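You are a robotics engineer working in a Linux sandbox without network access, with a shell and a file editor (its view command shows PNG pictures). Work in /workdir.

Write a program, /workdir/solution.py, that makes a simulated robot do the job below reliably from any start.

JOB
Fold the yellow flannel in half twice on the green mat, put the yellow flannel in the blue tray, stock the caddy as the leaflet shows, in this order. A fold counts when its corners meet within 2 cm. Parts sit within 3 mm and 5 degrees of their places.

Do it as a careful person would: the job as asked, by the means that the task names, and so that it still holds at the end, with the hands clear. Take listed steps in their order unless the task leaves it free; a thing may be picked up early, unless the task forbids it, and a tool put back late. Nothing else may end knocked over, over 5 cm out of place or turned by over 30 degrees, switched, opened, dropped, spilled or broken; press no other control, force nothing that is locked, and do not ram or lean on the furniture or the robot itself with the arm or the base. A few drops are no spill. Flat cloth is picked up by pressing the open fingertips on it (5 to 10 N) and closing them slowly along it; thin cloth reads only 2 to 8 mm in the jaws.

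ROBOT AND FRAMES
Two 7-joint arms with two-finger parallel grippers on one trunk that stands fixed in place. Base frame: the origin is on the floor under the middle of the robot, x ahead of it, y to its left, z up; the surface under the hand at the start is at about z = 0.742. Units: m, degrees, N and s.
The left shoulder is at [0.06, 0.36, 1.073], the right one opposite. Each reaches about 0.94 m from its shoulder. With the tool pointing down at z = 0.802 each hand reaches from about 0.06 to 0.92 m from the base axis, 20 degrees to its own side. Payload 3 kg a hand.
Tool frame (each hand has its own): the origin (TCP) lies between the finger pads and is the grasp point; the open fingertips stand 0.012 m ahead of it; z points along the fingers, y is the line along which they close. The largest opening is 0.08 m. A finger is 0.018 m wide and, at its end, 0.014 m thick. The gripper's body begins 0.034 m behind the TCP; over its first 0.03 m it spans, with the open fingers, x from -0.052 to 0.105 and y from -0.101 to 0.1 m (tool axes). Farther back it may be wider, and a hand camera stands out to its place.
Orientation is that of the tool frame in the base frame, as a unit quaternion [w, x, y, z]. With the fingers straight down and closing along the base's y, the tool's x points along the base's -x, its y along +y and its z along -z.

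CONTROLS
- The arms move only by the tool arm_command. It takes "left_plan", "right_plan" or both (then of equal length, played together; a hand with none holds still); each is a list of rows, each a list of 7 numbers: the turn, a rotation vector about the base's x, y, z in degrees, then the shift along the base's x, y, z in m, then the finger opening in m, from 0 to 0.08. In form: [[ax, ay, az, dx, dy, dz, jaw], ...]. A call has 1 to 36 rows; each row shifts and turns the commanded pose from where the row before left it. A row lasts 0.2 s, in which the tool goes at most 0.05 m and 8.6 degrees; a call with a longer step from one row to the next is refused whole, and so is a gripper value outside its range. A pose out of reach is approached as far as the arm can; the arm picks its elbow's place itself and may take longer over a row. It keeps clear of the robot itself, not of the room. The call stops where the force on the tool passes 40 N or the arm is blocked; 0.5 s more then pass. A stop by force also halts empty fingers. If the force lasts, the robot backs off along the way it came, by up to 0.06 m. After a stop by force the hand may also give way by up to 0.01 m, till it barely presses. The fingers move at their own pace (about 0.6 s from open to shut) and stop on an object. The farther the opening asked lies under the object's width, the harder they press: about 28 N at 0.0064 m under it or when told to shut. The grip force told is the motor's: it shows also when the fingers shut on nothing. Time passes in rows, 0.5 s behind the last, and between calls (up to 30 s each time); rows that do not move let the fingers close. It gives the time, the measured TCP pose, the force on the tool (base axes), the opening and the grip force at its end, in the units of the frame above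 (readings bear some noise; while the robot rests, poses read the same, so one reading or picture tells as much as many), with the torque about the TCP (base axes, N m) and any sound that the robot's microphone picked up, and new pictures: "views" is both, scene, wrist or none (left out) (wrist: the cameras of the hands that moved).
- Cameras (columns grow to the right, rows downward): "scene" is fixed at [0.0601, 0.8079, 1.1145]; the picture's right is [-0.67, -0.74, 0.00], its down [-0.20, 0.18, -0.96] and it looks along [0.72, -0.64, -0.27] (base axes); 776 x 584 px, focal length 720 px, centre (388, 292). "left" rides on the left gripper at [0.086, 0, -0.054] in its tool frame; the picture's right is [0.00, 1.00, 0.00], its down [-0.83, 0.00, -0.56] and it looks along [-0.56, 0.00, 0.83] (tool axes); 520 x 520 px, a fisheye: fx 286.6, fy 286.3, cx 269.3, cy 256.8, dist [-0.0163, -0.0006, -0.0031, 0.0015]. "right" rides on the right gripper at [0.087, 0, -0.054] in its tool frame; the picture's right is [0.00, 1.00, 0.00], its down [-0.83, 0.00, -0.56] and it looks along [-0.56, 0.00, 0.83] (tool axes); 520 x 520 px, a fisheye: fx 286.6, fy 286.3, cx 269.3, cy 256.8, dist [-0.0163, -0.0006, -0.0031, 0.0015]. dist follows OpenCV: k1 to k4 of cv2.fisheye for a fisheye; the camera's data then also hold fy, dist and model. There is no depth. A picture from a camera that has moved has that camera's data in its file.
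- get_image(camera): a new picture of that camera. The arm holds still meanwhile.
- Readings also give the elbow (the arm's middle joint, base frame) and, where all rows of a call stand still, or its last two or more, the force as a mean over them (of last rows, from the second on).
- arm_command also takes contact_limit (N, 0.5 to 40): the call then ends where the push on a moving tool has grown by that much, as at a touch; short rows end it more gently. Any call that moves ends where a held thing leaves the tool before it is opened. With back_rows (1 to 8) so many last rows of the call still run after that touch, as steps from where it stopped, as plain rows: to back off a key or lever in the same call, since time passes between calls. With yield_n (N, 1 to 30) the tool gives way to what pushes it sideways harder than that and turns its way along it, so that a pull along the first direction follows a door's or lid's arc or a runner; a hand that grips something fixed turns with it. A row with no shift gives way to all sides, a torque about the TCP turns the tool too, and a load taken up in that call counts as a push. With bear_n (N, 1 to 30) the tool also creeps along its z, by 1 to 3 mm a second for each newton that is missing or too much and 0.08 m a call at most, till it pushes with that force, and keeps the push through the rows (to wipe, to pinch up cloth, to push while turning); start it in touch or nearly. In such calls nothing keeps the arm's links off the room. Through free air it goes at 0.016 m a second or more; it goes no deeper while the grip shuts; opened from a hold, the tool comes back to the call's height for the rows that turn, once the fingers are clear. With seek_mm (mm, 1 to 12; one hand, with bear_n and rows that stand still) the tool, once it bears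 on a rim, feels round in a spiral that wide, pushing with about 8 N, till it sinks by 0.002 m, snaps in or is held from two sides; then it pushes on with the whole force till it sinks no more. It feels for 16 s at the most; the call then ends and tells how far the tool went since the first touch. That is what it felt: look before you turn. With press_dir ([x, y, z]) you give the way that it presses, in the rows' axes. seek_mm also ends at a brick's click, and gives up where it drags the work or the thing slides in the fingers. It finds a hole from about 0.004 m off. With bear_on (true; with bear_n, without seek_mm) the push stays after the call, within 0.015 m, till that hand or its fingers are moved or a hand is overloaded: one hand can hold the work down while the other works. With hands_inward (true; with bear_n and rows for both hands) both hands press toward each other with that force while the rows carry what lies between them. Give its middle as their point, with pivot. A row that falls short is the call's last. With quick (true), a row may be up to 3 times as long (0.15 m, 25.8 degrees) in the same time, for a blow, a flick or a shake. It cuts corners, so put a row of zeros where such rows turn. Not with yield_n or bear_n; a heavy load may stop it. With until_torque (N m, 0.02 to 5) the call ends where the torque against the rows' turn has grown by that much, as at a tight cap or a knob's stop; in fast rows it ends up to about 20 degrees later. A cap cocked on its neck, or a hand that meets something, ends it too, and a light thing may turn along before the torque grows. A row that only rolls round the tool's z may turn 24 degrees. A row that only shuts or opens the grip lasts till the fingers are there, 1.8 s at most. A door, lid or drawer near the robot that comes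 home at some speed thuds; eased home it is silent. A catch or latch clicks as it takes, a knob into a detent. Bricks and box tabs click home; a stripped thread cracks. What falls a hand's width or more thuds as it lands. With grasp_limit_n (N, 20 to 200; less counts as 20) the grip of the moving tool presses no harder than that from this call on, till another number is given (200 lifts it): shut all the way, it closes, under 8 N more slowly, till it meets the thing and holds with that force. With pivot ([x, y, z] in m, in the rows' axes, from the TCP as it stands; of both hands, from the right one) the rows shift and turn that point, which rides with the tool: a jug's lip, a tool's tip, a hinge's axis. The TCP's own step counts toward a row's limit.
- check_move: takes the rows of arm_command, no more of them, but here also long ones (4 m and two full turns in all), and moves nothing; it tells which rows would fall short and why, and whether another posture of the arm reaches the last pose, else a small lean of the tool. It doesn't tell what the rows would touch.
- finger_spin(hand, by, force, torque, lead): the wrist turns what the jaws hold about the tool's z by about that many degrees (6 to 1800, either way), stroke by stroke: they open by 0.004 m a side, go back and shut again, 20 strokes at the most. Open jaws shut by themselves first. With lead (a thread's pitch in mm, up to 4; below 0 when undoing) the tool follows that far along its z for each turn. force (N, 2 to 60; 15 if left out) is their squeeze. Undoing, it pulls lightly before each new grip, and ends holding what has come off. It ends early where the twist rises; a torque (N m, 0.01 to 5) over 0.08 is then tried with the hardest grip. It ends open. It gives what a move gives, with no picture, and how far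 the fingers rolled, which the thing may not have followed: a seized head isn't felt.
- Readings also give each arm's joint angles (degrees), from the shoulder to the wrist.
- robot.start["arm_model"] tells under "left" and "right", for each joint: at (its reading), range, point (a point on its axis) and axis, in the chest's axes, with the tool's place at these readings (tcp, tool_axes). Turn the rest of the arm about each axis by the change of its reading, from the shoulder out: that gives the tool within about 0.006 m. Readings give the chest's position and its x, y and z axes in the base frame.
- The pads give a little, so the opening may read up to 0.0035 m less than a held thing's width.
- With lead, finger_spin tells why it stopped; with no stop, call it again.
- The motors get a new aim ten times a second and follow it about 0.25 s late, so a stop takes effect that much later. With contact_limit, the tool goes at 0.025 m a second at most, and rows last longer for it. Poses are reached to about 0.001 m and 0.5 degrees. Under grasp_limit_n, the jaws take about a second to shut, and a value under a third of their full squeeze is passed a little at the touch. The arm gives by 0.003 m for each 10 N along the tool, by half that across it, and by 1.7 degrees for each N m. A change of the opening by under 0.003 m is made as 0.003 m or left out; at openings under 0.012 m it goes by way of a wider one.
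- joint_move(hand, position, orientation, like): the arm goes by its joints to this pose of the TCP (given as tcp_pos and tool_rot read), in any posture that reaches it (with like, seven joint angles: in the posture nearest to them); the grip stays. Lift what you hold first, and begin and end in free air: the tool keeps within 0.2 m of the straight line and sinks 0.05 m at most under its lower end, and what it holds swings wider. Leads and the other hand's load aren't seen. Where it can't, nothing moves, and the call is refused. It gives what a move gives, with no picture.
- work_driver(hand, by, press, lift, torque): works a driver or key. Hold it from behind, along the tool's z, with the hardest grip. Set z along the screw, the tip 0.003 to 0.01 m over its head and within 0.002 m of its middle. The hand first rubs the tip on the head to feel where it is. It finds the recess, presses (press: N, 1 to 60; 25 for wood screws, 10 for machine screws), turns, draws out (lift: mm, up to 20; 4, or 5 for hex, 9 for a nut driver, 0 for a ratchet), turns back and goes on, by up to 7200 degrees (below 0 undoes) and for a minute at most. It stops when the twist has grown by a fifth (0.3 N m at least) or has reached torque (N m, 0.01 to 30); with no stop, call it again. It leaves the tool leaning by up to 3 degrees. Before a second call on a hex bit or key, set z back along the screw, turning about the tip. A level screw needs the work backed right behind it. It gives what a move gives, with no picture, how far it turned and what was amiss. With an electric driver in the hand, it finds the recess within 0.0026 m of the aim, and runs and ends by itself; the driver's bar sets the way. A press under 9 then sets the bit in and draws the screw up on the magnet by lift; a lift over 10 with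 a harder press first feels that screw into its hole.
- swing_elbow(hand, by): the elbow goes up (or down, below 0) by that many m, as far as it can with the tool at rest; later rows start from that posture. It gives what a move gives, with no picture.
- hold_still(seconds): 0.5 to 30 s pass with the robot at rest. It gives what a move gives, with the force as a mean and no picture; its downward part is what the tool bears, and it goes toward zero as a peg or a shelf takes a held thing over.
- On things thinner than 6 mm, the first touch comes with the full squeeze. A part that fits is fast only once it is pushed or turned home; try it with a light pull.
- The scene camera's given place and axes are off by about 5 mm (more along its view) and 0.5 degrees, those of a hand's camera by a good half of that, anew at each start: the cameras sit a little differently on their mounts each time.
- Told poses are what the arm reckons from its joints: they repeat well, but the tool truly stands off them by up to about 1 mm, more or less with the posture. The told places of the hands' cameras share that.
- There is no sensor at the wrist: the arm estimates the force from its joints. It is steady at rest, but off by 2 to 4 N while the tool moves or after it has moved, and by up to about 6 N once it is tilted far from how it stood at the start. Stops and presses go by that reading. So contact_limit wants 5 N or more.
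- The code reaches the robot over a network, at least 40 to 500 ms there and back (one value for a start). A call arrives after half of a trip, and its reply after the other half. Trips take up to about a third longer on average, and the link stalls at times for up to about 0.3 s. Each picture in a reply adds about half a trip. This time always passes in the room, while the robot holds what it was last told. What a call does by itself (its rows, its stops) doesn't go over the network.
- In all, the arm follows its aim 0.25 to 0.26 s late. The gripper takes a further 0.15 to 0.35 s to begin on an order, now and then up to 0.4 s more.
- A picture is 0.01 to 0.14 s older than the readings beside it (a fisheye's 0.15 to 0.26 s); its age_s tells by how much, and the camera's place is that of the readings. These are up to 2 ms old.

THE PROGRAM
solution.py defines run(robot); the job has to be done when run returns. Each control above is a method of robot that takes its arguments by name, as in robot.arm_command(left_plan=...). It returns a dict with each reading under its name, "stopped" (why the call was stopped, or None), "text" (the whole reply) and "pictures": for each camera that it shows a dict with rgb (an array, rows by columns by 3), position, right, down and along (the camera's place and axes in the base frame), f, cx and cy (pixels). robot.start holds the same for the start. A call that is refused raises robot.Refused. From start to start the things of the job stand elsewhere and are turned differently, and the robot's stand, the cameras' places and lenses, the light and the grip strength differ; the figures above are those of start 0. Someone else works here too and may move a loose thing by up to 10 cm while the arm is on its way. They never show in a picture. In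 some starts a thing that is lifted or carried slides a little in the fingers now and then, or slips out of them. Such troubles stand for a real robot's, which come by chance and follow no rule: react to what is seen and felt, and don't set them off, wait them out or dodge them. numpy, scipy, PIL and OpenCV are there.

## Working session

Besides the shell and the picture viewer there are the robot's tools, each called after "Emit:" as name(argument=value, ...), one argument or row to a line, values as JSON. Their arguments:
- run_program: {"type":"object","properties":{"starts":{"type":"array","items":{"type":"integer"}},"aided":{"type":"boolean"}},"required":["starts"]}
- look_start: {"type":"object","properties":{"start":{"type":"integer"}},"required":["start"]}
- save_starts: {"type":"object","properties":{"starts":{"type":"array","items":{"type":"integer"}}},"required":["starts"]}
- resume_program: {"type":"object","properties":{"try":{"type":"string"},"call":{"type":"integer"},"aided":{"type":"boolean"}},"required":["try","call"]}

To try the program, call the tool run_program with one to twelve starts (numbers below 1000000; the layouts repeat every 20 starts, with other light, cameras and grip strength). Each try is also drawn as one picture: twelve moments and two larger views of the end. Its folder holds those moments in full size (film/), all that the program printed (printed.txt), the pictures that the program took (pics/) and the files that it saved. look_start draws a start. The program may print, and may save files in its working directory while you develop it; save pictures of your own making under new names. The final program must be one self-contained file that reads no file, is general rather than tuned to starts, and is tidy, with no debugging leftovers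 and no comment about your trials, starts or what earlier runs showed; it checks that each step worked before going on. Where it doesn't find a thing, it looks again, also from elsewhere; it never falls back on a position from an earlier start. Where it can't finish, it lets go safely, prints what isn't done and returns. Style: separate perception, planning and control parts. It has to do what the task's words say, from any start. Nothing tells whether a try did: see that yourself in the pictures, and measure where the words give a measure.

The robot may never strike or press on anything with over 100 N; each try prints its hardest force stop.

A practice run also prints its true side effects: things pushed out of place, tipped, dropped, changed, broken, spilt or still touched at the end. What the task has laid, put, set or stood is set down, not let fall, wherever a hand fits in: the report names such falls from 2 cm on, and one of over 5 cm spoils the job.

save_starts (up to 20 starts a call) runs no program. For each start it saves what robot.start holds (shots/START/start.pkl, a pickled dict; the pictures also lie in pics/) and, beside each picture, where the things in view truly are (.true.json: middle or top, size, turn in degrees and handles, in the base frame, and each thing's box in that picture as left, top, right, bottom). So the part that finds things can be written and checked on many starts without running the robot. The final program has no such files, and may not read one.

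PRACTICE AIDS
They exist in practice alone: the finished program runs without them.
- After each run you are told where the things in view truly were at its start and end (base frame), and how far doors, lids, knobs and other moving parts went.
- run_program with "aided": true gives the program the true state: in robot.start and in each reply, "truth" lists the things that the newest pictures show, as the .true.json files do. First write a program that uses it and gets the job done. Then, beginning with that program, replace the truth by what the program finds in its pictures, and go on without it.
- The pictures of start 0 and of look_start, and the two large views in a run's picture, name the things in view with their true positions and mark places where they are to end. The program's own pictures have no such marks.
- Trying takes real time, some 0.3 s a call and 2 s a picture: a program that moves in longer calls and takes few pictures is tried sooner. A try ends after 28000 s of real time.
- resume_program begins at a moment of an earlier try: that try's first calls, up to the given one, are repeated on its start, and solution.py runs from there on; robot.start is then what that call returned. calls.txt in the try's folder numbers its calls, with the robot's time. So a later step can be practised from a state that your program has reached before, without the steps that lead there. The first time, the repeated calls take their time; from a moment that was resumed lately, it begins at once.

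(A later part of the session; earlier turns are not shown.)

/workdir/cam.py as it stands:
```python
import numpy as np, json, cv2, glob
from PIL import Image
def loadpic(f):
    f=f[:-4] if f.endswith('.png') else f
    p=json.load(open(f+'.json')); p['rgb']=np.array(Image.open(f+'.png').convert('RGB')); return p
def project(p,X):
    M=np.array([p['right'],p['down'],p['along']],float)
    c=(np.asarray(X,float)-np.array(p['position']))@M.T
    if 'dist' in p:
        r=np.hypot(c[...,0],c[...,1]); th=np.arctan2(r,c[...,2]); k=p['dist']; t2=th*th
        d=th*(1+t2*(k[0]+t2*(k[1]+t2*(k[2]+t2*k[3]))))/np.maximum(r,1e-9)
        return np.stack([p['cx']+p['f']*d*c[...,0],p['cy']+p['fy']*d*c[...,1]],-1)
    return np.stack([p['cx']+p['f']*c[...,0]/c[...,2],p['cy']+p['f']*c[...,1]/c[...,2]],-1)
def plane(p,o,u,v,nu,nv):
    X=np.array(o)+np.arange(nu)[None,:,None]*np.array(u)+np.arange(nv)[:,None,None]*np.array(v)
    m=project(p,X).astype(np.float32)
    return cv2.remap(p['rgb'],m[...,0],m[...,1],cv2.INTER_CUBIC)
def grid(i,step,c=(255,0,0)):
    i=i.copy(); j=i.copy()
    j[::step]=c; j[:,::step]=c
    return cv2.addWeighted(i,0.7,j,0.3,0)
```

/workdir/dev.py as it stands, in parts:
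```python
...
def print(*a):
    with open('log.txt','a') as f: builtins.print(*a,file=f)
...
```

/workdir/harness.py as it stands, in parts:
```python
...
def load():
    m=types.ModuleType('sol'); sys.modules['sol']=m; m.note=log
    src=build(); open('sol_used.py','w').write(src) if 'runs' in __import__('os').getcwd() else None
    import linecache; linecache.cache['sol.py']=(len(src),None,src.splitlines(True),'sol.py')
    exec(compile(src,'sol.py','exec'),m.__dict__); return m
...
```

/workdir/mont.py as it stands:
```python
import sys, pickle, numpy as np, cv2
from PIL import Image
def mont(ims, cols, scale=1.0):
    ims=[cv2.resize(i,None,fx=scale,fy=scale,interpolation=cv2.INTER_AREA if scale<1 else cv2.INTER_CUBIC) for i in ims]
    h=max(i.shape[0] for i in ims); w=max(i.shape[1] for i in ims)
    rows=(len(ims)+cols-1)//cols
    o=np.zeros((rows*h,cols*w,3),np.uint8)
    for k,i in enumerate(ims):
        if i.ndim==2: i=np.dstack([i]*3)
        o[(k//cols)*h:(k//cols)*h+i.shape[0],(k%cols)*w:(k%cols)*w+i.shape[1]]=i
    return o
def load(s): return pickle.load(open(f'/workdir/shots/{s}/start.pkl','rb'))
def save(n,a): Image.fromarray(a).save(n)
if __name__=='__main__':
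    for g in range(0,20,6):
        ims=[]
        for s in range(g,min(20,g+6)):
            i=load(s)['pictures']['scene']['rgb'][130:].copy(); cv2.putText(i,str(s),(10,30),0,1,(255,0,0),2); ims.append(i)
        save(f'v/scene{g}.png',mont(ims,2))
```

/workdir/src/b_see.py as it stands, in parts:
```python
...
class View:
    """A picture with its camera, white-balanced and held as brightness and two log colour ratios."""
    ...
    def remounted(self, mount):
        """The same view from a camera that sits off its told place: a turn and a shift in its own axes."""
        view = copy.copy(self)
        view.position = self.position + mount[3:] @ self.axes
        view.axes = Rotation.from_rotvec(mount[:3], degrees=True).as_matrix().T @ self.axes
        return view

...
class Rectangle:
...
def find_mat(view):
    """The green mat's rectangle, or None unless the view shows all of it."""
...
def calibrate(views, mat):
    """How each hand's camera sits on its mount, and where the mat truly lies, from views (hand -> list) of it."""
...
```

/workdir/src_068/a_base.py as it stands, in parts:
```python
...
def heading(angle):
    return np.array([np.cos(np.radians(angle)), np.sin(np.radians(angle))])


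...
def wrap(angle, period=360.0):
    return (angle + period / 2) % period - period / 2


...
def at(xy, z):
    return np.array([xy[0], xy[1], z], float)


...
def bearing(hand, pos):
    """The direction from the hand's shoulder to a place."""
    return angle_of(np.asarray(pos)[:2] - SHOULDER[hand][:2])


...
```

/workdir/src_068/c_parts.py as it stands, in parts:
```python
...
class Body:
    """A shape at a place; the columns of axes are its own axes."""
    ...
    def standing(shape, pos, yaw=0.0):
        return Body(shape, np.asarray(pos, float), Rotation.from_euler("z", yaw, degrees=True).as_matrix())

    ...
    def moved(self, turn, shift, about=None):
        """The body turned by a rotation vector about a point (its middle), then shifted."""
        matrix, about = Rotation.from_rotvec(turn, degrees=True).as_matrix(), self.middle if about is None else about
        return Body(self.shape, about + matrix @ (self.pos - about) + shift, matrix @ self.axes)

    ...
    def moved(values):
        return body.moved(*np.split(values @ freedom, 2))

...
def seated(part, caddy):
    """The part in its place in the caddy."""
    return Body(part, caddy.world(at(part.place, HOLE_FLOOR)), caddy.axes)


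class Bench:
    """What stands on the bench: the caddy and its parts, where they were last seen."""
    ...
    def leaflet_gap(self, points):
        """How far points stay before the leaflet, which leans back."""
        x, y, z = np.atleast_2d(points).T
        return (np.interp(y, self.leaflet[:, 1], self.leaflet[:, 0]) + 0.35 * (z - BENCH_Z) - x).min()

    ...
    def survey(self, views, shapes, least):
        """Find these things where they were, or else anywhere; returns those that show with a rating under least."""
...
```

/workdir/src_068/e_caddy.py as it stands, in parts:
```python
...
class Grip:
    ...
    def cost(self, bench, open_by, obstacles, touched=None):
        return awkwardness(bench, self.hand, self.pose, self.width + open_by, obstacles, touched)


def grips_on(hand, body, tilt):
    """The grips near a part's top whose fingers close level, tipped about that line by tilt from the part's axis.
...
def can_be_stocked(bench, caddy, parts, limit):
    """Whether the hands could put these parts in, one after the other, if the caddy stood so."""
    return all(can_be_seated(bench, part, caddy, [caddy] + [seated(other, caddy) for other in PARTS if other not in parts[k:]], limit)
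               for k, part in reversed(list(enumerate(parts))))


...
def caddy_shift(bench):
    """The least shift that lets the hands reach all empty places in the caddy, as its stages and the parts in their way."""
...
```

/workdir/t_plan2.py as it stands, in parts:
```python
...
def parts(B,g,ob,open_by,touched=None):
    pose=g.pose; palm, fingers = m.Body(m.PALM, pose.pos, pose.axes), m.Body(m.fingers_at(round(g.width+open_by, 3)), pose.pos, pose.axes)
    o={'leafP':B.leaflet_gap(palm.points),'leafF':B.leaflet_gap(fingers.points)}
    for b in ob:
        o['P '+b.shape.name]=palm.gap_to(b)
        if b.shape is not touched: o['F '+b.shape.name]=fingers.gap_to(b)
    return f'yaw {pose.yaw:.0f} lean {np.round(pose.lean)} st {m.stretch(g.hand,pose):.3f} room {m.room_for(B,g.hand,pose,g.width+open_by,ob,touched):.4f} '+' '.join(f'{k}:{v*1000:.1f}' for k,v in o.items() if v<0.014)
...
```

```bash
cd /workdir; cat src/f_arms.py; cat harness.py; cat build.py; cat t_plan3.py
```

```text
# ======================================================================================
# Control: moving the hands
# ======================================================================================

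PARKED = {"left": Pose(np.array([0.48, 0.45, 1.03])), "right": Pose(np.array([0.48, -0.4, 1.03]))}
TRAVEL_Z = BENCH_Z + 0.18


class Arms:
    """Straight moves of one or both hands, their grips and their cameras."""

    ROWS, MOST_TURN = 36, 8.0

    def __init__(self, robot):
        self.robot = robot
        self.reading = robot.start
        self.jaw = {hand: 0.0 if self.squeeze(hand) > 8 else JAW_MAX for hand in HANDS}
        self.mounts = {hand: np.zeros(6) for hand in HANDS}

    def pose(self, hand):
        pos = np.array(self.reading[hand + "_tcp_pos"], float)
        w, x, y, z = self.reading[hand + "_tool_rot"]
        roll = self.reading[hand + "_joint angles"][6] * (1 if hand == "left" else -1)
        return Pose.from_rotation(pos, Rotation.from_quat([x, y, z, w]), bearing(hand, pos) + roll)

    def width(self, hand):
        return float(self.reading[hand + "_gripper_width"])

    def squeeze(self, hand):
        return float(self.reading[hand + "_gripper_force"])

    def force(self, hand):
        return np.array(self.reading.get(hand + "_mean force", self.reading[hand + "_ft_force"]), float)

    def torque(self, hand):
        return np.array(self.reading[hand + "_torque"], float)

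    def look(self, hand):
        """A picture from a hand's camera, taken once the arm has settled."""
        self.wait(0.5)
        view = View(self.robot.get_image(camera=hand)["pictures"][hand]).remounted(self.mounts[hand])
        pose = self.pose(hand)
        for finger in fingers_at(round(self.width(hand), 3), 0.0015).solids:
            view.cover(pose.pos + finger.corners @ pose.axes.T)
        return view

    def wait(self, seconds):
        self.reading = self.robot.hold_still(seconds=seconds)

    def play(self, rows, **options):
        """Send rows (hand -> list); returns why the call was stopped, or None."""
        plans = {hand + "_plan": [[float(v) for v in row] for row in plan] for hand, plan in rows.items()}
        try:
            self.reading = self.robot.arm_command(**plans, **options)
        except self.robot.Refused as refusal:
            raise Trouble(f"a move was refused: {refusal}") from refusal
        self.jaw.update({hand: float(plan[-1][6]) for hand, plan in rows.items()})
        return self.reading["stopped"]

    def row(self, hand, start, goal):
        return [*(goal.rotation * start.rotation.inv()).as_rotvec(degrees=True), *(goal.pos - start.pos), self.jaw[hand]]

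    def rows_along(self, paths, speed):
        """Rows that take the hands through their waypoints in step, at this speed in m/s."""
        now = {hand: self.pose(hand) for hand in paths}
        rows = {hand: [] for hand in paths}
        for goals in zip(*paths.values()):
            legs = {hand: (now[hand], goal) for hand, goal in zip(paths, goals)}
            count = max(max(np.linalg.norm(b.pos - a.pos) / (0.2 * speed),
                            np.hypot(b.yaw - a.yaw, 1.2 * np.linalg.norm(b.lean - a.lean)) / self.MOST_TURN)
                        for a, b in legs.values())
            count = max(1, int(np.ceil(count)))
            for hand, (a, b) in legs.items():
                poses = [a.blend(b, k / count) for k in range(count + 1)]
                rows[hand] += [self.row(hand, p, q) for p, q in zip(poses, poses[1:])]
                now[hand] = b
        return rows

    def head_for(self, speed=0.22, **paths):
        """Move hands (left=, right=: a pose or a list of as many); returns why they did not arrive, or None."""
        paths = {hand: path if isinstance(path, list) else [path] for hand, path in paths.items()}
        for _ in range(2):
            rows = self.rows_along(paths, speed)
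            for first in range(0, len(next(iter(rows.values()))), self.ROWS):
                stopped = self.play({hand: plan[first:first + self.ROWS] for hand, plan in rows.items()})
                if stopped:
                    return stopped
            paths = {hand: path[-1:] for hand, path in paths.items()}
            short = {hand: np.linalg.norm(self.pose(hand).pos - path[0].pos) for hand, path in paths.items()}
            hand = max(short, key=short.get)
            if short[hand] < 0.012:
                return None
            if short[hand] > 0.04 or np.linalg.norm(self.force(hand)) > 7:
                break
        return f"the {hand} hand fell short of {np.round(paths[hand][0].pos, 3)}"

    def move(self, speed=0.22, **paths):
        """As head_for, where the hands have to arrive."""
        hindrance = self.head_for(speed, **paths)
        if hindrance:
            raise Trouble(hindrance)

    def way_to(self, hand, goal):
        """A path that stays above all that stands on the bench."""
        start = self.pose(hand)
        return [start.raised(max(TRAVEL_Z - start.pos[2], 0)), goal.raised(max(TRAVEL_Z - goal.pos[2], 0)), goal]

    def park(self, hand):
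        """Take a hand up and out to its side; returns why it did not arrive, or None."""
        if np.linalg.norm(self.pose(hand).pos - PARKED[hand].pos) < 0.02:
            return None
        return self.head_for(**{hand: [eased(hand, pose) for pose in self.way_to(hand, PARKED[hand])]}) or self.unwind(hand)

    def unwind(self, hand):
        """Bring an arm whose shoulder has wound round back to its plain posture; the hand must be in free air."""
        angles, pose = self.reading[hand + "_joint angles"], self.pose(hand)
        if abs(angles[2]) > 35:
            way, swing, upper = 1 if hand == "right" else -1, bearing(hand, pose.pos), 0.85 * (127 - angles[3])
            plain = [way * swing, upper, 0, angles[3], 0, 180 - angles[3] - upper, way * (swing - pose.yaw)]
            with contextlib.suppress(self.robot.Refused):
                self.reading = self.robot.joint_move(hand=hand, position=self.reading[hand + "_tcp_pos"],
                                                     orientation=self.reading[hand + "_tool_rot"], like=[float(v) for v in plain])
            note("unwind", hand, np.round(angles), np.round(self.reading[hand + "_joint angles"]))

    def possible(self, **paths):
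        """Whether the arms can follow these paths (as for move) without falling short."""
        plans = {}
        for hand, path in paths.items():
            poses = [self.pose(hand)] + (path if isinstance(path, list) else [path])
            steps = [a.blend(b, share) for a, b in zip(poses, poses[1:]) for share in (0, 0.5)] + poses[-1:]
            plans[hand + "_plan"] = [[float(v) for v in self.row(hand, p, q)] for p, q in zip(steps, steps[1:])]
        try:
            verdict = self.robot.check_move(**plans)["text"]
        except self.robot.Refused:
            return False
        note("check", verdict[:150]) if "fall short" in verdict else None
        return "fall short" not in verdict

    def first_possible(self, choices):
        """The first of some sets of paths (hand -> path) that the arms can follow."""
        for paths in choices:
            if self.possible(**paths):
                return paths
        raise Trouble("the arms find no way")

    def press(self, hands, force, rows):
        """Bear down with the hands where they are."""
        self.play({hand: [[0] * 6 + [self.jaw[hand]]] * rows for hand in hands}, bear_n=force, press_dir=DOWN)

    def grip(self, **jaws):
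        """Open or shut hands (left=, right=: the opening) where they are."""
        self.play({hand: [[0] * 6 + [jaw]] for hand, jaw in jaws.items()})


"""Development wrapper: logs every call and keeps the flannel's views."""
import glob, time, builtins, traceback, numpy as np, cv2, types, sys, pickle, json
from PIL import Image
def log(*a):
    with open('log.txt','a') as f: builtins.print(*[np.round(x,4).tolist() if isinstance(x,(np.ndarray,float)) else x for x in a],file=f)
def build():
    return ''.join(open(f).read() for f in sorted(glob.glob('/workdir/src/*.py')))
def load():
    m=types.ModuleType('sol'); sys.modules['sol']=m; m.note=log
    src=build(); open('sol_used.py','w').write(src) if 'runs' in __import__('os').getcwd() else None
    import linecache; linecache.cache['sol.py']=(len(src),None,src.splitlines(True),'sol.py')
    exec(compile(src,'sol.py','exec'),m.__dict__); return m
def thing(o,name):
    for t in o.get('truth') or []:
        if t['name']==name: return t
def roll(q):
    w,x,y,z=np.array(q)/np.linalg.norm(q); return round(float(np.degrees(2*(y*z+w*x))),2)
class Proxy:
    def __init__(s,r): s._r=r; s.start=r.start; s.Refused=r.Refused; s.n=0; s.last=r.start; s.read=r.start; s.pic=None
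    def __getattr__(s,name):
        def f(**kw):
            t=time.time(); s.n+=1
            fr=[x.name for x in traceback.extract_stack() if x.filename=='sol.py' and x.name not in('play','run','<lambda>')]
            try: o=getattr(s._r,name)(**kw)
            except Exception as e: log(f'[{s.n}] {name} REFUSED',e,kw); raise
            s.last=o
            if 'left_tcp_pos' in o: s.read=o
            ex={k:v for k,v in kw.items() if not k.endswith('_plan')}
            for c,p in o.get('pictures',{}).items():
                Image.fromarray(p['rgb']).save(f'c{s.n:03d}_{c}.png')
                json.dump({**{k:(v.tolist() if hasattr(v,'tolist') else v) for k,v in p.items() if k!='rgb'},'truth':o.get('truth'),'pose':{k:v for k,v in getattr(s,'read',{}).items() if k.startswith(c+'_')}},open(f'c{s.n:03d}_{c}.json','w'))
            fl=thing(o,'yellow flannel') if name=='get_image' else None
            log(f"[{s.n}] {'>'.join(fr[-3:])} t={o.get('clock','')} r={time.time()-t:.0f}",ex or '',('STOP '+o['stopped'][:90]) if o.get('stopped') else '',
                *[f"{h[0]}:{o[h+'_tcp_pos']} F{o[h+'_ft_force']} T{o[h+'_torque']} w{o[h+'_gripper_width']} g{o[h+'_gripper_force']} r{roll(o[h+'_tool_rot'])}" for h in('left','right') if h+'_plan' in kw and h+'_tcp_pos' in o],
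                *( [fl['own_corners'],fl['lies_open']] if fl else []),*[v for k,v in o.items() if 'sound' in k or 'heard' in k])
            return o
        return f
def draw(m,f,truth,label):
    i=np.clip(f.plan.image,0,255).astype(np.uint8).copy(); P=lambda p: tuple(int(round(v)) for v in ((np.array(p[:2])-f.plan.low)/f.plan.step)[::-1])
    for p in f.outline[::3]: cv2.circle(i,P(p),0,(0,0,255),-1)
    for c in f.corners(): cv2.circle(i,P(c.tip),5,(255,255,255) if c.square else (0,0,0),1)
    i=i[::-1,::-1].copy(); H,W=i.shape[:2]
    if truth:
        for k,c in enumerate(truth['own_corners']):
            q=P(c); q=(W-1-q[0],H-1-q[1]); cv2.circle(i,q,3,(255,0,255),-1); cv2.putText(i,f'{k}z{int((c[2]-0.742)*1000)}',q,0,0.6,(255,255,255),1)
    return i[90:-70,90:-130]
def setup(robot):
    m=load(); p=Proxy(robot); init=m.Flannel.__init__
    def wrapped(self,*a,**k):
        init(self,*a,**k); Image.fromarray(draw(m,self,thing(p.last,'yellow flannel'),'')).save(f'top{p.n:03d}.png')
    m.Flannel.__init__=wrapped
    return m,p
def run(robot,f=None):
    m,p=setup(robot)
    try: (f or (lambda m,p:m.run(p)))(m,p)
    except Exception as e:
        log(traceback.format_exc()); print('EXC',repr(e)[:200],'at call',p.n)
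def variant(n):
    import os
    for k in range(n):
        try: os.mkdir(f'/workdir/v/lock{k}'); log('variant',k,time.strftime('%X')); return k
        except FileExistsError: pass
    return 0

def resumed(m,p,run):
    """Arms and Folder as they were in an earlier try, with its calibration."""
    import os
    from cam import loadpic
    A=m.Arms(p); cache=f'/workdir/runs/{run}/cal.pkl'
    if not os.path.exists(cache):
        views={h:[m.View(loadpic(f)) for f in sorted(glob.glob(f'/workdir/runs/{run}/c0*_{h}.png'))[:3]] for h in m.HANDS}
        mounts,mat=m.calibrate(views,m.find_mat(views['right'][0])); pickle.dump((mounts,mat.middle,mat.yaw),open(cache,'wb'))
    A.mounts,c,yaw=pickle.load(open(cache,'rb'))
    return A,m.Folder(A,m.Rectangle(c,m.MAT_SIZE,yaw))

def whole(minutes,again=()):
    """The whole job; the flannel is given up after so many real minutes. At the starts in again it is once taken out of the tray."""
    def f(m,p):
        import os
        t0=time.time(); start=int(os.getcwd().split('start')[-1]) if 'start' in os.getcwd() else -1
        heap,fold,tray,stock=m.Folder.lay_from_heap,m.Folder.fold_and_stow,m.Folder.lay_in_tray,m.Stocker.stock; once=[start in again]
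        def heap2(s,*a):
            if time.time()-t0>60*minutes: raise TimeoutError
            return heap(s,*a)
        def fold2(s):
            try: fold(s); log('STAGE cloth done',round((time.time()-t0)/60))
            except TimeoutError: log('STAGE cloth TIMEOUT')
        def tray2(s,*a):
            tray(s,*a)
            if once[0]: once[0]=False; raise m.Trouble('forced')
        def stock2(s): stock(s); log('STAGE caddy done',round((time.time()-t0)/60))
        m.Folder.lay_from_heap,m.Folder.fold_and_stow,m.Folder.lay_in_tray,m.Stocker.stock=heap2,fold2,tray2,stock2
        m.run(p)
    return f


def cloth(minutes):
    """The flannel's job over and over, for so many real minutes."""
    def f(m,p):
        t0=time.time(); heap,again,tray=m.Folder.lay_from_heap,m.Folder.lay_again,m.Folder.lay_in_tray
        def heap2(s,*a):
            if time.time()-t0>60*minutes: raise TimeoutError
            return heap(s,*a)
        def again2(s,*a):
            if time.time()-t0>60*(minutes+6): raise TimeoutError
            return again(s,*a)
        def tray2(s,*a):
            tray(s,*a); log('STAGE done',round((time.time()-t0)/60))
            if time.time()-t0<60*(minutes-12): raise m.Trouble('forced')
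        m.Folder.lay_from_heap,m.Folder.lay_again,m.Folder.lay_in_tray=heap2,again2,tray2
        A=m.Arms(p); mat=m.locate_mat(A); m.Stocker(A,mat).clear_mat()
        try: m.Folder(A,mat).fold_and_stow()
        except TimeoutError: log('STAGE timeout')
    return f
"""Make the self-contained program out of src/."""
import glob,re,sys,ast
parts=[open(f).read().strip('\n') for f in sorted(glob.glob('/workdir/src/*.py'))]
text='\n\n\n'.join(parts)+'\n'
text=''.join(l for l in text.splitlines(True) if not l.lstrip().startswith('note('))
ast.parse(text); assert 'note(' not in re.sub(r'note_\w+\(','',text)
open(sys.argv[1] if len(sys.argv)>1 else '/workdir/solution.py','w').write(text); print(len(text.splitlines()),'lines')
from ds import *
exec(open('t_plan2.py').read().split('for s,name')[0])
d=f'runs/047_start7'; V=[view(d,n) for n in (28,31)]; B=m.Bench(cal(d)[1]); B.survey(V,(m.CADDY,)+m.PARTS)
p=m.PARTS[0]; b=B.bodies[p]; ob=B.others(p)
G=[g for t in m.TILTS for h in m.HANDS for g in m.grips_on(h,b,t) if m.stretch(h,g.pose)<0.713]
G.sort(key=lambda g:(g.cost(B,m.OPEN_BY,ob),-m.room_for(B,g.hand,g.pose,g.width+m.OPEN_BY,ob)))
for g in G[:12]: print('  best pick',g.hand,round(g.cost(B,m.OPEN_BY,ob),2),parts(B,g,ob,m.OPEN_BY))
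print([(x.shape.name,np.round(x.pos,3)) for x in B.bodies.values()])
import json,glob
for s in range(20):
    T=json.load(open(glob.glob(f'shots/{s}/pics/*scene.true.json')[0])) if glob.glob(f'shots/{s}/pics/*scene.true.json') else None
    if T is None: print(glob.glob(f'shots/{s}/*'),glob.glob(f'shots/{s}/*/*')); break
    T=T if isinstance(T,list) else T.get('things',T)
    print(s,[(t['name'][:10],round(float(np.hypot(t['centre'][0]-0.06,t['centre'][1]-0.36)),3)) for t in T if any(k in t['name'] for k in('bob','bar','bottle')) and np.hypot(t['centre'][0]-0.06,t['centre'][1]-0.36)>0.8])
```

```bash
cd /workdir; cat src/a_base.py | sed -n 55,400p; ls runs/068_start209/pics | tail -30
```

```text
def at(xy, z):
    return np.array([xy[0], xy[1], z], float)


def turn2d(angle):
    return np.column_stack([heading(angle), left_of(heading(angle))])


@dataclass(frozen=True, eq=False)
class Pose:
    """A hand's pose: turned by yaw about the vertical, then leant so that the fingers point
    along the level vector lean, by as many degrees as it is long. At yaw 0 the fingers close
    along y and the camera is on the robot's side. Yaw is not wrapped: it follows the wrist."""
    pos: np.ndarray
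    yaw: float = 0.0
    lean: np.ndarray = field(default_factory=lambda: np.zeros(2))

    @cached_property
    def rotation(self):
        leaning = Rotation.from_rotvec([self.lean[1], -self.lean[0], 0], degrees=True)
        return leaning * Rotation.from_euler("z", self.yaw, degrees=True) * FINGERS_DOWN

    @cached_property
    def axes(self):
        return self.rotation.as_matrix()

    @staticmethod
    def from_rotation(pos, rotation, near_yaw):
        fingers = rotation.as_matrix()[:, 2]
        lean = unit(fingers[:2]) * np.degrees(np.arccos(np.clip(-fingers[2], -1, 1)))
        rest = rotation.as_matrix().T @ Pose(pos, 0.0, lean).axes
        yaw = np.degrees(np.arctan2(rest[1, 0], rest[0, 0]))
        return Pose(np.asarray(pos, float), near_yaw + wrap(yaw - near_yaw), lean)

    def shifted(self, by):
        return replace(self, pos=self.pos + by)

    def raised(self, by):
        return self.shifted(by * UP)

    def blend(self, other, share):
        return Pose(self.pos + share * (other.pos - self.pos), self.yaw + share * (other.yaw - self.yaw),
                    self.lean + share * (other.lean - self.lean))


def bearing(hand, pos):
    """The direction from the hand's shoulder to a place."""
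    return angle_of(np.asarray(pos)[:2] - SHOULDER[hand][:2])


def wrist_centre(hand, pose):
    """Where the arm's wrist is for this pose, with the elbow up."""
    fingers = pose.axes[:, 2]
    flange = pose.pos - WRIST_BEHIND * fingers
    span = SHOULDER[hand] - flange
    return flange + WRIST_ASIDE * unit(span - (span @ fingers) * fingers)


def stretch(hand, pose):
    """How far from the shoulder the wrist must be for this pose."""
    return np.linalg.norm(wrist_centre(hand, pose) - SHOULDER[hand])


def eased(hand, pose, most=60):
    """The pose, leant further away from the shoulder just as far as the arm's reach asks."""
    away = heading(bearing(hand, pose.pos))
    for tilt in range(0, most + 1, 2):
        leant = replace(pose, lean=pose.lean + tilt * away)
        if stretch(hand, leant) < EASY_STRETCH + 0.005:
            break
    return leant


def reaching(hand, pos, yaw=0.0, most=60):
    """The most upright pose that the arm reaches at pos."""
    return eased(hand, Pose(np.asarray(pos, float), yaw), most)


404_left.json
404_left.png
408_left.json
408_left.png
414_left.json
414_left.png
417_left.json
417_left.png
422_left.json
422_left.png
427_left.json
427_left.png
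433_left.json
433_left.png
436_left.json
436_left.png
441_left.json
441_left.png
445_left.json
445_left.png
452_left.json
452_left.png
455_left.json
455_left.png
460_left.json
460_left.png
463_left.json
463_left.png
466_left.json
466_left.png
```

```bash
cd /workdir; python3 - <<'E'
from PIL import Image
import glob
fs=[sorted(glob.glob(f'runs/068_start{s}/pics/*_left.png'))[-1] for s in (203,209,211)]
W=Image.new('RGB',(3*520,520))
for k,f in enumerate(fs): W.paste(Image.open(f),(520*k,0))
W.save('v/a.png')
E
cat ds.py; cat t_plan2.py; cat t_plan.py; nproc
```

```text
"""The caddy data set."""
import harness, glob, os, pickle, numpy as np, cv2
from cam import loadpic
from mont import mont, save
from scipy.spatial.transform import Rotation as R
m=harness.load(); m.note=lambda *a:None
STARTS=[0,3,5,7,8,9,11,12,13,14,17,18]
def cal(d):
    c=d+'/cal2.pkl'
    if not os.path.exists(c):
        views={h:[m.View(loadpic(f)) for f in np.array(sorted(glob.glob(f'{d}/c0*_{h}.png')))[[0,1,3] if '047' in d else [0,1,2]]] for h in m.HANDS}
        mounts,mat=m.calibrate(views,m.find_mat(views['right'][0])); pickle.dump((mounts,mat.middle,mat.yaw),open(c,'wb'))
    mo,c,y=pickle.load(open(c,'rb')); return mo,m.Rectangle(c,m.MAT_SIZE,y)
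def view(d,n):
    f=glob.glob(f'{d}/c{n:03d}_*.png')[0]; h=f.split('_')[-1][:-4]; p=loadpic(f); v=m.View(p).remounted(cal(d)[0][h])
    q=p['pose'][h+'_tool_rot']; pose=m.Pose.from_rotation(p['pose'][h+'_tcp_pos'],R.from_quat([*q[1:],q[0]]),0)
    [v.cover(pose.pos+x.corners@pose.axes.T) for x in m.fingers_at(round(p['pose'][h+'_gripper_width'],3),0.0015).solids]; v.truth=p['truth']; v.pose=pose; return v
S={p.name:p for p in m.PARTS}
NAMES={'polish bottle':'bottle','large felt bob':'orange bob','small felt bob':'grey bob'}
def truth(v):
    out={}
    for t in v.truth:
        if t['name'] in NAMES: sh=S[NAMES[t['name']]]
        elif t['name']=='compound bar':
            l,a,b=m.colour_ratios(v.sample(np.array([[*t['centre'][:2],0.79]]))[0]); sh=S[('red' if a>0.4 else 'blue' if b>0.25 else 'white')+' bar']
        elif t['name']=='polishing caddy': sh=m.CADDY
        else: continue
        out[sh.name]=m.Body.standing(sh,[*t['centre'][:2],t['foot_top_z'][0] if sh is not m.CADDY else t['centre'][2]-0.016],t['yaw'])
    return out
def overlay(v,bodies,k=2,others=(),box=None):
    i=cv2.resize(v.rgb,None,fx=k,fy=k,interpolation=cv2.INTER_CUBIC)
    for b in bodies:
        pl,_=b.edges_seen(v,[o for o in list(others)+list(bodies) if o is not b])
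        for p in v.project(b.world(pl)): cv2.circle(i,tuple(int(round(x*4)) for x in (p+0.5)*k-0.5),3,(255,0,255),-1,cv2.LINE_AA,2)
    if box is not None:
        u,w=(v.project(box[0])*k).astype(int); h=box[1]*k; i=np.pad(i,((h,h),(h,h),(0,0)))[w:w+2*h,u:u+2*h]
    return i
from ds import *
def parts(B,g,ob,open_by,touched=None):
    pose=g.pose; palm, fingers = m.Body(m.PALM, pose.pos, pose.axes), m.Body(m.fingers_at(round(g.width+open_by, 3)), pose.pos, pose.axes)
    o={'leafP':B.leaflet_gap(palm.points),'leafF':B.leaflet_gap(fingers.points)}
    for b in ob:
        o['P '+b.shape.name]=palm.gap_to(b)
        if b.shape is not touched: o['F '+b.shape.name]=fingers.gap_to(b)
    return f'yaw {pose.yaw:.0f} lean {np.round(pose.lean)} st {m.stretch(g.hand,pose):.3f} room {m.room_for(B,g.hand,pose,g.width+open_by,ob,touched):.4f} '+' '.join(f'{k}:{v*1000:.1f}' for k,v in o.items() if v<0.014)
for s,name in ((7,'grey bob'),(17,'blue bar'),(8,'white bar'),(14,'red bar'),(7,'white bar'),(7,'blue bar'),(5,'orange bob')):
    d=f'runs/047_start{s}'; V=[view(d,n) for n in (28,31)]; B=m.Bench(cal(d)[1]); B.survey(V,(m.CADDY,)+m.PARTS)
    for p in m.PARTS:
        if p.name==name: break
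        B.bodies[p]=B.place_of(p)
    b=B.bodies[p]; ob=B.others(p); print(s,name,np.round(b.pos,3),round(b.yaw),'caddy',np.round(B.bodies[m.CADDY].pos,3),round(B.bodies[m.CADDY].yaw))
    w=m.transfers(B,b,m.twins(B.place_of(p)),touched=m.CADDY)
    if w: print('  pick',parts(B,w[0][1],ob,m.OPEN_BY)); print('  place',parts(B,w[0][2],ob,m.RELEASE_BY,m.CADDY))
    G=[g for t in m.TILTS for h in m.HANDS for g in m.grips_on(h,b,t) if m.stretch(h,g.pose)<0.71]
    G.sort(key=lambda g:(g.cost(B,m.OPEN_BY,ob),-m.room_for(B,g.hand,g.pose,g.width+m.OPEN_BY,ob)))
    for g in G[:3]: print('  best pick',g.hand,round(g.cost(B,m.OPEN_BY,ob),2),parts(B,g,ob,m.OPEN_BY))
from ds import *
import time,sys
from multiprocessing import Pool
def one(s):
    d=f'runs/047_start{s}'; V=[view(d,n) for n in (28,31)]; B=m.Bench(cal(d)[1]); out=[]; t=time.time()
    B.survey(V,(m.CADDY,)+m.PARTS); c=B.bodies[m.CADDY]; t=time.time()
    ok=m.can_be_stocked(B,c,list(m.PARTS),m.BEARABLE); out.append(f'ok={ok} {time.time()-t:.0f}s')
    if not ok:
        try:
            st,bl=m.caddy_shift(B); out.append(f'shift {np.round(st[-1].pos-c.pos,3)[:2]} {m.wrap(st[-1].yaw-c.yaw):.0f} {[b.shape.name for b in bl]} {time.time()-t:.0f}s')
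            B.bodies[m.CADDY]=st[-1]
            for b in bl: B.bodies[b.shape]=m.transfers(B,b,list(m.free_stands(B,b,B.mat.middle[1],st)))[0][2].body
        except m.Trouble as e: return f'{s} {e}'
    for b in list(m.hard_to_seat(B)):
        w=m.transfers(B,b,list(m.free_stands(B,b,B.mat.middle[1])))
        if w: B.bodies[b.shape]=w[0][2].body; out.append(f'ASIDE {b.shape.name} {w[0][0]:.2f} yaw{w[0][1].pose.yaw:.0f} t{np.linalg.norm(w[0][1].pose.lean):.0f} st{m.stretch(w[0][1].hand,w[0][1].pose):.3f} to {np.round(w[0][2].body.pos[:2],2)}')
        else: out.append(f'STUCK {b.shape.name}')
    for p in m.PARTS:
        t=time.time(); w=m.transfers(B,B.bodies[p],m.twins(B.place_of(p)),touched=m.CADDY)
        if w:
            co,a,b=w[0]; path=m.carrying_path(B,a,b.pose.raised(m.HOVER))
            out.append(f'{p.name[:4]} {co:.2f} {a.hand[0]} {np.linalg.norm(a.pose.lean):.0f} h{1000*(path[0].pos[2]-a.pose.pos[2]):.0f} {time.time()-t:.0f}s')
        else: out.append(f'{p.name[:4]} NONE {time.time()-t:.0f}s')
        B.bodies[p]=B.place_of(p)
    return f'{s} '+' | '.join(out)
if __name__=='__main__':
    cv2.setNumThreads(1)
    for x in Pool(2).imap(one,[int(a) for a in sys.argv[1:]] or STARTS): print(x,flush=True)
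2
```

View /workdir/v/a.png

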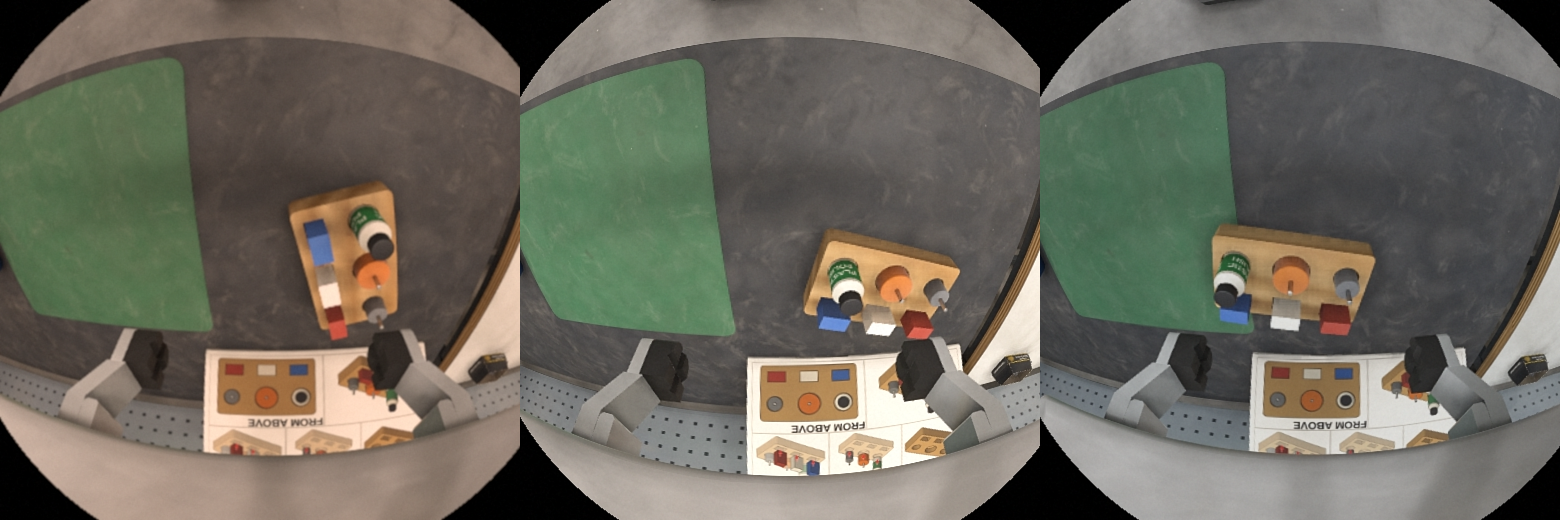

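```bash
cd /workdir; cat cam.py; ls runs/068_start209/pics | head -24; for s in 12 13 14 15 16 17 18 19; do echo $s: $(ls -d runs/*_start* | awk -F'start' -v s=$s '$2%20==s' | tail -4); done; ls runs/067_start197 | head -30
```

```text
import numpy as np, json, cv2, glob
from PIL import Image
def loadpic(f):
    f=f[:-4] if f.endswith('.png') else f
    p=json.load(open(f+'.json')); p['rgb']=np.array(Image.open(f+'.png').convert('RGB')); return p
def project(p,X):
    M=np.array([p['right'],p['down'],p['along']],float)
    c=(np.asarray(X,float)-np.array(p['position']))@M.T
    if 'dist' in p:
        r=np.hypot(c[...,0],c[...,1]); th=np.arctan2(r,c[...,2]); k=p['dist']; t2=th*th
        d=th*(1+t2*(k[0]+t2*(k[1]+t2*(k[2]+t2*k[3]))))/np.maximum(r,1e-9)
        return np.stack([p['cx']+p['f']*d*c[...,0],p['cy']+p['fy']*d*c[...,1]],-1)
    return np.stack([p['cx']+p['f']*c[...,0]/c[...,2],p['cy']+p['f']*c[...,1]/c[...,2]],-1)
def plane(p,o,u,v,nu,nv):
    X=np.array(o)+np.arange(nu)[None,:,None]*np.array(u)+np.arange(nv)[:,None,None]*np.array(v)
    m=project(p,X).astype(np.float32)
    return cv2.remap(p['rgb'],m[...,0],m[...,1],cv2.INTER_CUBIC)
def grid(i,step,c=(255,0,0)):
    i=i.copy(); j=i.copy()
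    j[::step]=c; j[:,::step]=c
    return cv2.addWeighted(i,0.7,j,0.3,0)
000_left.json
000_left.png
000_right.json
000_right.png
000_scene.json
000_scene.png
003_right.json
003_right.png
007_right.json
007_right.png
011_right.json
011_right.png
014_left.json
014_left.png
018_left.json
018_left.png
022_left.json
022_left.png
027_left.json
027_left.png
031_left.json
031_left.png
036_left.json
036_left.png
12: runs/060_start112 runs/061_start132 runs/064_start172 runs/067_start192
13: runs/059_start13 runs/060_start113 runs/062_start153 runs/067_start193
14: runs/057_start14 runs/058_start14 runs/061_start134 runs/067_start194
15: runs/049_start15 runs/057_start15 runs/061_start135
16: runs/054_start16 runs/055_start16 runs/056_start16 runs/061_start136
17: runs/062_start157 runs/063_start17 runs/064_start177 runs/067_start197
18: runs/061_start138 runs/062_start158 runs/064_start178 runs/067_start198
19: runs/049_start19 runs/060_start119 runs/061_start139 runs/062_start159
c003_right.json
c003_right.png
c006_right.json
c006_right.png
c009_right.json
c009_right.png
c012_left.json
c012_left.png
c015_left.json
c015_left.png
c018_left.json
c018_left.png
c022_left.json
c022_left.png
c025_left.json
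c025_left.png
c029_left.json
c029_left.png
c038_left.json
c038_left.png
c041_left.json
c041_left.png
c044_left.json
c044_left.png
c047_right.json
c047_right.png
c050_right.json
c050_right.png
c053_right.json
c053_right.png
```

```bash
cd /workdir; cat > t_b20.py <<'E'
"""Benches of the 20 layouts as the program sees them, in a pickle."""
import harness,glob,pickle,numpy as np,cv2,sys
from cam import loadpic
from multiprocessing import Pool
m=harness.load(); m.note=lambda *a:None
D={s:f'runs/068_start{200+s}/pics/' for s in range(12)}
D.update({12:'runs/067_start192/c',13:'runs/067_start193/c',14:'runs/067_start194/c',15:'runs/061_start135/c',16:'runs/061_start136/c',17:'runs/067_start197/c',18:'runs/067_start198/c',19:'runs/062_start159/c'})
def one(s):
    F={h:[f for f in sorted(glob.glob(D[s]+f'0*_{h}.png')) if '000_' not in f] for h in m.HANDS}
    views={h:[m.View(loadpic(f)) for f in F[h][:3]] for h in m.HANDS}
    mo,mat=m.calibrate(views,m.find_mat(views['right'][0]))
    V=[m.View(loadpic(f)).remounted(mo['left']) for f in F['left'][3:5]]
    B=m.Bench(mat); miss=B.survey(V,(m.CADDY,)+m.PARTS,B.LIKELY)
    print(s,[x.name for x in miss],np.round(B.bodies[m.CADDY].pos,3),round(B.bodies[m.CADDY].yaw),'leaflet x',B.leaflet[:,0].min().round(3),flush=True)
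    return dict(mat=(mat.middle,mat.yaw),leaflet=B.leaflet,bodies={k.name:(b.pos,b.axes) for k,b in B.bodies.items()})
def bench(s,m=m):
    d=pickle.load(open('/workdir/v/b20.pkl','rb'))[s]; S={p.name:p for p in (m.CADDY,)+m.PARTS}
    B=m.Bench(m.Rectangle(d['mat'][0],m.MAT_SIZE,d['mat'][1])); B.leaflet=d['leaflet']; B.bodies={S[k]:m.Body(S[k],*v) for k,v in d['bodies'].items()}; return B
if __name__=='__main__':
    cv2.setNumThreads(1)
    pickle.dump(Pool(2).map(one,range(20)),open('v/b20.pkl','wb'))
E
export OMP_NUM_THREADS=1 OPENBLAS_NUM_THREADS=1; time python3 t_b20.py
```

```text
3 [] [0.874 0.14  0.74 ] 16 leaflet x 1.001
0 [] [0.848 0.211 0.741] 90 leaflet x 0.982
1 [] [0.854 0.319 0.74 ] -123 leaflet x 0.991
4 ['bottle'] [0.857 0.25  0.74 ] 39 leaflet x 1.011
2 [] [0.837 0.197 0.74 ] 87 leaflet x 1.013
5 [] [0.815 0.106 0.741] -121 leaflet x 0.967
6 [] [0.863 0.466 0.74 ] -61 leaflet x 1.006
9 [] [0.865 0.307 0.74 ] 137 leaflet x 1.022
7 [] [0.822 0.228 0.74 ] -77 leaflet x 1.037
10 [] [0.81  0.316 0.74 ] 110 leaflet x 0.931
8 [] [0.825 0.239 0.74 ] -69 leaflet x 1.003
11 [] [0.851 0.25  0.74 ] 141 leaflet x 1.014
12 [] [0.881 0.484 0.74 ] 73 leaflet x 1.003
15 [] [0.812 0.184 0.74 ] 38 leaflet x 0.977
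13 [] [0.877 0.316 0.74 ] -168 leaflet x 1.019
16 [] [0.845 0.282 0.74 ] -105 leaflet x 0.993
14 [] [0.828 0.246 0.74 ] 9 leaflet x 0.965
17 [] [0.848 0.315 0.74 ] -90 leaflet x 1.04
18 [] [0.845 0.4   0.74 ] -158 leaflet x 0.987
19 [] [0.843 0.328 0.74 ] 152 leaflet x 1.0
real	3m7.627s
user	5m5.875s
sys	0m39.412s
```

```bash
cd /workdir; cat > t_b21.py <<'E'
from t_b20 import *
import itertools,time
def least(B,part,caddy,ob):
    best=9
    for t in m.TILTS:
        if abs(t)/60>=best: break
        for h in m.HANDS:
            for g in m.grips_on(h,m.seated(part,caddy),t): best=min(best,g.cost(B,m.RELEASE_BY,ob,m.CADDY))
    return best
def costs(B,c,parts=m.PARTS):
    return [round(float(least(B,p,c,[c]+[m.seated(o,c) for o in parts[:k]])),2) for k,p in enumerate(parts)]
def job(s):
    B=bench(s); c=B.bodies[m.CADDY]; out=[f'{s} at {np.round(c.pos[:2],3)} {c.yaw:.0f} home {costs(B,c)}']
    if m.BOTTLE not in B.bodies: B.bodies[m.BOTTLE]=m.Body.standing(m.BOTTLE,(0.6,0.55,0.74))
    if not m.can_be_stocked(B,c,list(m.PARTS),m.BEARABLE):
        t=time.time(); st,bl=m.caddy_shift(B); d=st[-1].pos-c.pos; out.append(f'shift {np.linalg.norm(d):.3f} turn {m.wrap(st[-1].yaw-c.yaw):.0f} {len(bl)} {costs(B,st[-1])} {time.time()-t:.0f}s')
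        if np.linalg.norm(d)>0.048 or abs(m.wrap(st[-1].yaw-c.yaw))>29:
            home=m.bearing('left',c.pos)+180
            for aside,turn in itertools.product((0,-40,40),(0,-26,26)):
                x=c.moved([0,0,turn],m.at(0.044*m.heading(home+aside),0)); out.append(f'\n     {aside} {turn} {costs(B,x)} leaf {B.leaflet_gap(x.points):.3f}')
    return ' | '.join(out)
if __name__=='__main__':
    cv2.setNumThreads(1)
    for x in Pool(2).imap(job,range(20)): print(x,flush=True)
E
export OMP_NUM_THREADS=1 OPENBLAS_NUM_THREADS=1; time python3 t_b21.py
```

```text
0 at [0.848 0.211] 90 home [0.02, 0.19, 0.24, 0.36, 0.99, 9.0] | shift 0.045 turn 0 0 [0.02, 0.08, 0.07, 0.11, 0.56, 0.65] 1s
1 at [0.854 0.319] -123 home [0.1, 0.34, 0.54, 0.07, 0.52, 0.7]
2 at [0.837 0.197] 87 home [0.02, 0.08, 0.15, 0.26, 0.92, 9.0] | shift 0.025 turn 0 0 [0.01, 0.08, 0.07, 0.18, 0.71, 0.95] 1s
3 at [0.874 0.14 ] 16 home [1.83, 0.33, 0.01, 9.0, 9.0, 1.27] | shift 0.070 turn 0 1 [0.34, 0.0, 0.01, 0.98, 0.7, 0.62] 5s | 
     0 0 [0.59, 0.08, 0.01, 1.7, 0.86, 0.62] leaf 0.076 | 
     0 -26 [1.06, 0.17, 0.01, 1.27, 0.63, 0.69] leaf 0.074 | 
     0 26 [0.3, 0.1, 0.03, 1.59, 1.11, 0.68] leaf 0.073 | 
     -40 0 [0.73, 0.17, 0.0, 2.07, 0.92, 0.62] leaf 0.058 | 
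     -40 -26 [1.28, 0.25, 0.01, 1.55, 0.71, 0.69] leaf 0.057 | 
     -40 26 [0.39, 0.16, 0.02, 2.13, 1.56, 0.75] leaf 0.054 | 
     40 0 [0.71, 0.17, 0.01, 2.18, 0.95, 0.66] leaf 0.073 | 
     40 -26 [1.21, 0.26, 0.01, 1.55, 0.72, 0.68] leaf 0.076 | 
     40 26 [0.34, 0.14, 0.03, 1.89, 1.52, 0.91] leaf 0.073
4 at [0.857 0.25 ] 39 home [0.43, 0.1, 0.0, 9.0, 1.31, 0.62] | shift 0.025 turn -27 0 [0.48, 0.01, 0.0, 0.97, 0.64, 0.65] 1s
5 at [0.815 0.106] -121 home [0.18, 0.6, 0.44, 0.03, 0.48, 0.57]
6 at [0.863 0.466] -61 home [0.78, 0.41, 0.33, 0.24, 0.56, 0.57]
7 at [0.822 0.228] -77 home [0.3, 0.22, 0.06, 0.07, 0.5, 0.57]
8 at [0.825 0.239] -69 home [0.34, 0.2, 0.05, 0.17, 0.52, 0.59]
9 at [0.865 0.307] 137 home [0.01, 0.17, 0.48, 0.2, 1.25, 9.0] | shift 0.025 turn -60 0 [0.02, 0.08, 0.09, 0.37, 0.72, 0.69] 2s | 
     0 0 [0.01, 0.01, 0.18, 0.12, 0.64, 9.0] leaf 0.095 | 
     0 -26 [0.01, 0.04, 0.03, 0.05, 0.67, 1.25] leaf 0.115 | 
     0 26 [0.01, 0.01, 0.36, 0.16, 0.49, 9.0] leaf 0.094 | 
     -40 0 [0.01, 0.0, 0.26, 0.11, 0.72, 9.0] leaf 0.081 | 
     -40 -26 [0.01, 0.05, 0.12, 0.13, 0.7, 1.58] leaf 0.103 | 
     -40 26 [0.02, 0.01, 0.36, 0.16, 0.58, 9.0] leaf 0.082 | 
     40 0 [0.01, 0.01, 0.26, 0.12, 0.71, 9.0] leaf 0.086 | 
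     40 -26 [0.01, 0.04, 0.11, 0.14, 0.71, 1.77] leaf 0.107 | 
     40 26 [0.01, 0.01, 0.45, 0.15, 0.57, 9.0] leaf 0.088
10 at [0.81  0.316] 110 home [0.01, 0.04, 0.03, 0.05, 0.58, 0.96]
11 at [0.851 0.25 ] 141 home [0.01, 0.09, 0.43, 0.14, 0.87, 9.0] | shift 0.025 turn -60 0 [0.02, 0.1, 0.1, 0.27, 0.69, 0.74] 3s | 
     0 0 [0.02, 0.01, 0.18, 0.14, 0.54, 9.0] leaf 0.102 | 
     0 -26 [0.01, 0.02, 0.01, 0.08, 0.6, 1.25] leaf 0.120 | 
     0 26 [0.02, 0.02, 0.27, 0.14, 0.48, 9.0] leaf 0.108 | 
     -40 0 [0.02, 0.01, 0.26, 0.14, 0.63, 9.0] leaf 0.090 | 
     -40 -26 [0.02, 0.03, 0.1, 0.07, 0.68, 1.59] leaf 0.106 | 
     -40 26 [0.02, 0.02, 0.38, 0.14, 0.48, 9.0] leaf 0.096 | 
     40 0 [0.01, 0.01, 0.27, 0.15, 0.62, 9.0] leaf 0.096 | 
     40 -26 [0.01, 0.02, 0.09, 0.08, 0.69, 1.76] leaf 0.114 | 
     40 26 [0.01, 0.01, 0.39, 0.13, 0.47, 9.0] leaf 0.099
12 at [0.881 0.484] 73 home [0.42, 0.29, 0.15, 9.0, 9.0, 1.64] | shift 0.045 turn 0 0 [0.17, 0.04, 0.05, 0.86, 0.75, 0.61] 1s
13 at [0.877 0.316] -168 home [0.01, 0.45, 1.81, 0.15, 0.73, 9.0] | shift 0.045 turn 27 0 [0.01, 0.09, 0.42, 0.12, 0.55, 0.83] 3s
14 at [0.828 0.246] 9 home [0.48, 0.02, 0.01, 0.77, 0.58, 0.66]
15 at [0.812 0.184] 38 home [0.18, 0.01, 0.02, 0.97, 0.71, 0.57]
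16 at [0.845 0.282] -105 home [0.18, 0.47, 0.4, 0.01, 0.46, 0.56]
17 at [0.848 0.315] -90 home [0.26, 0.35, 0.35, 0.02, 0.45, 0.53]
18 at [0.845 0.4  ] -158 home [0.01, 0.19, 0.56, 0.16, 0.49, 9.0] | shift 0.025 turn 27 0 [0.0, 0.1, 0.34, 0.11, 0.55, 0.73] 2s
19 at [0.843 0.328] 152 home [0.01, 0.02, 0.41, 0.15, 0.69, 9.0] | shift 0.045 turn -27 0 [0.01, 0.01, 0.01, 0.08, 0.53, 0.98] 2s
real	0m24.654s
user	0m47.582s
sys	0m0.147s
```

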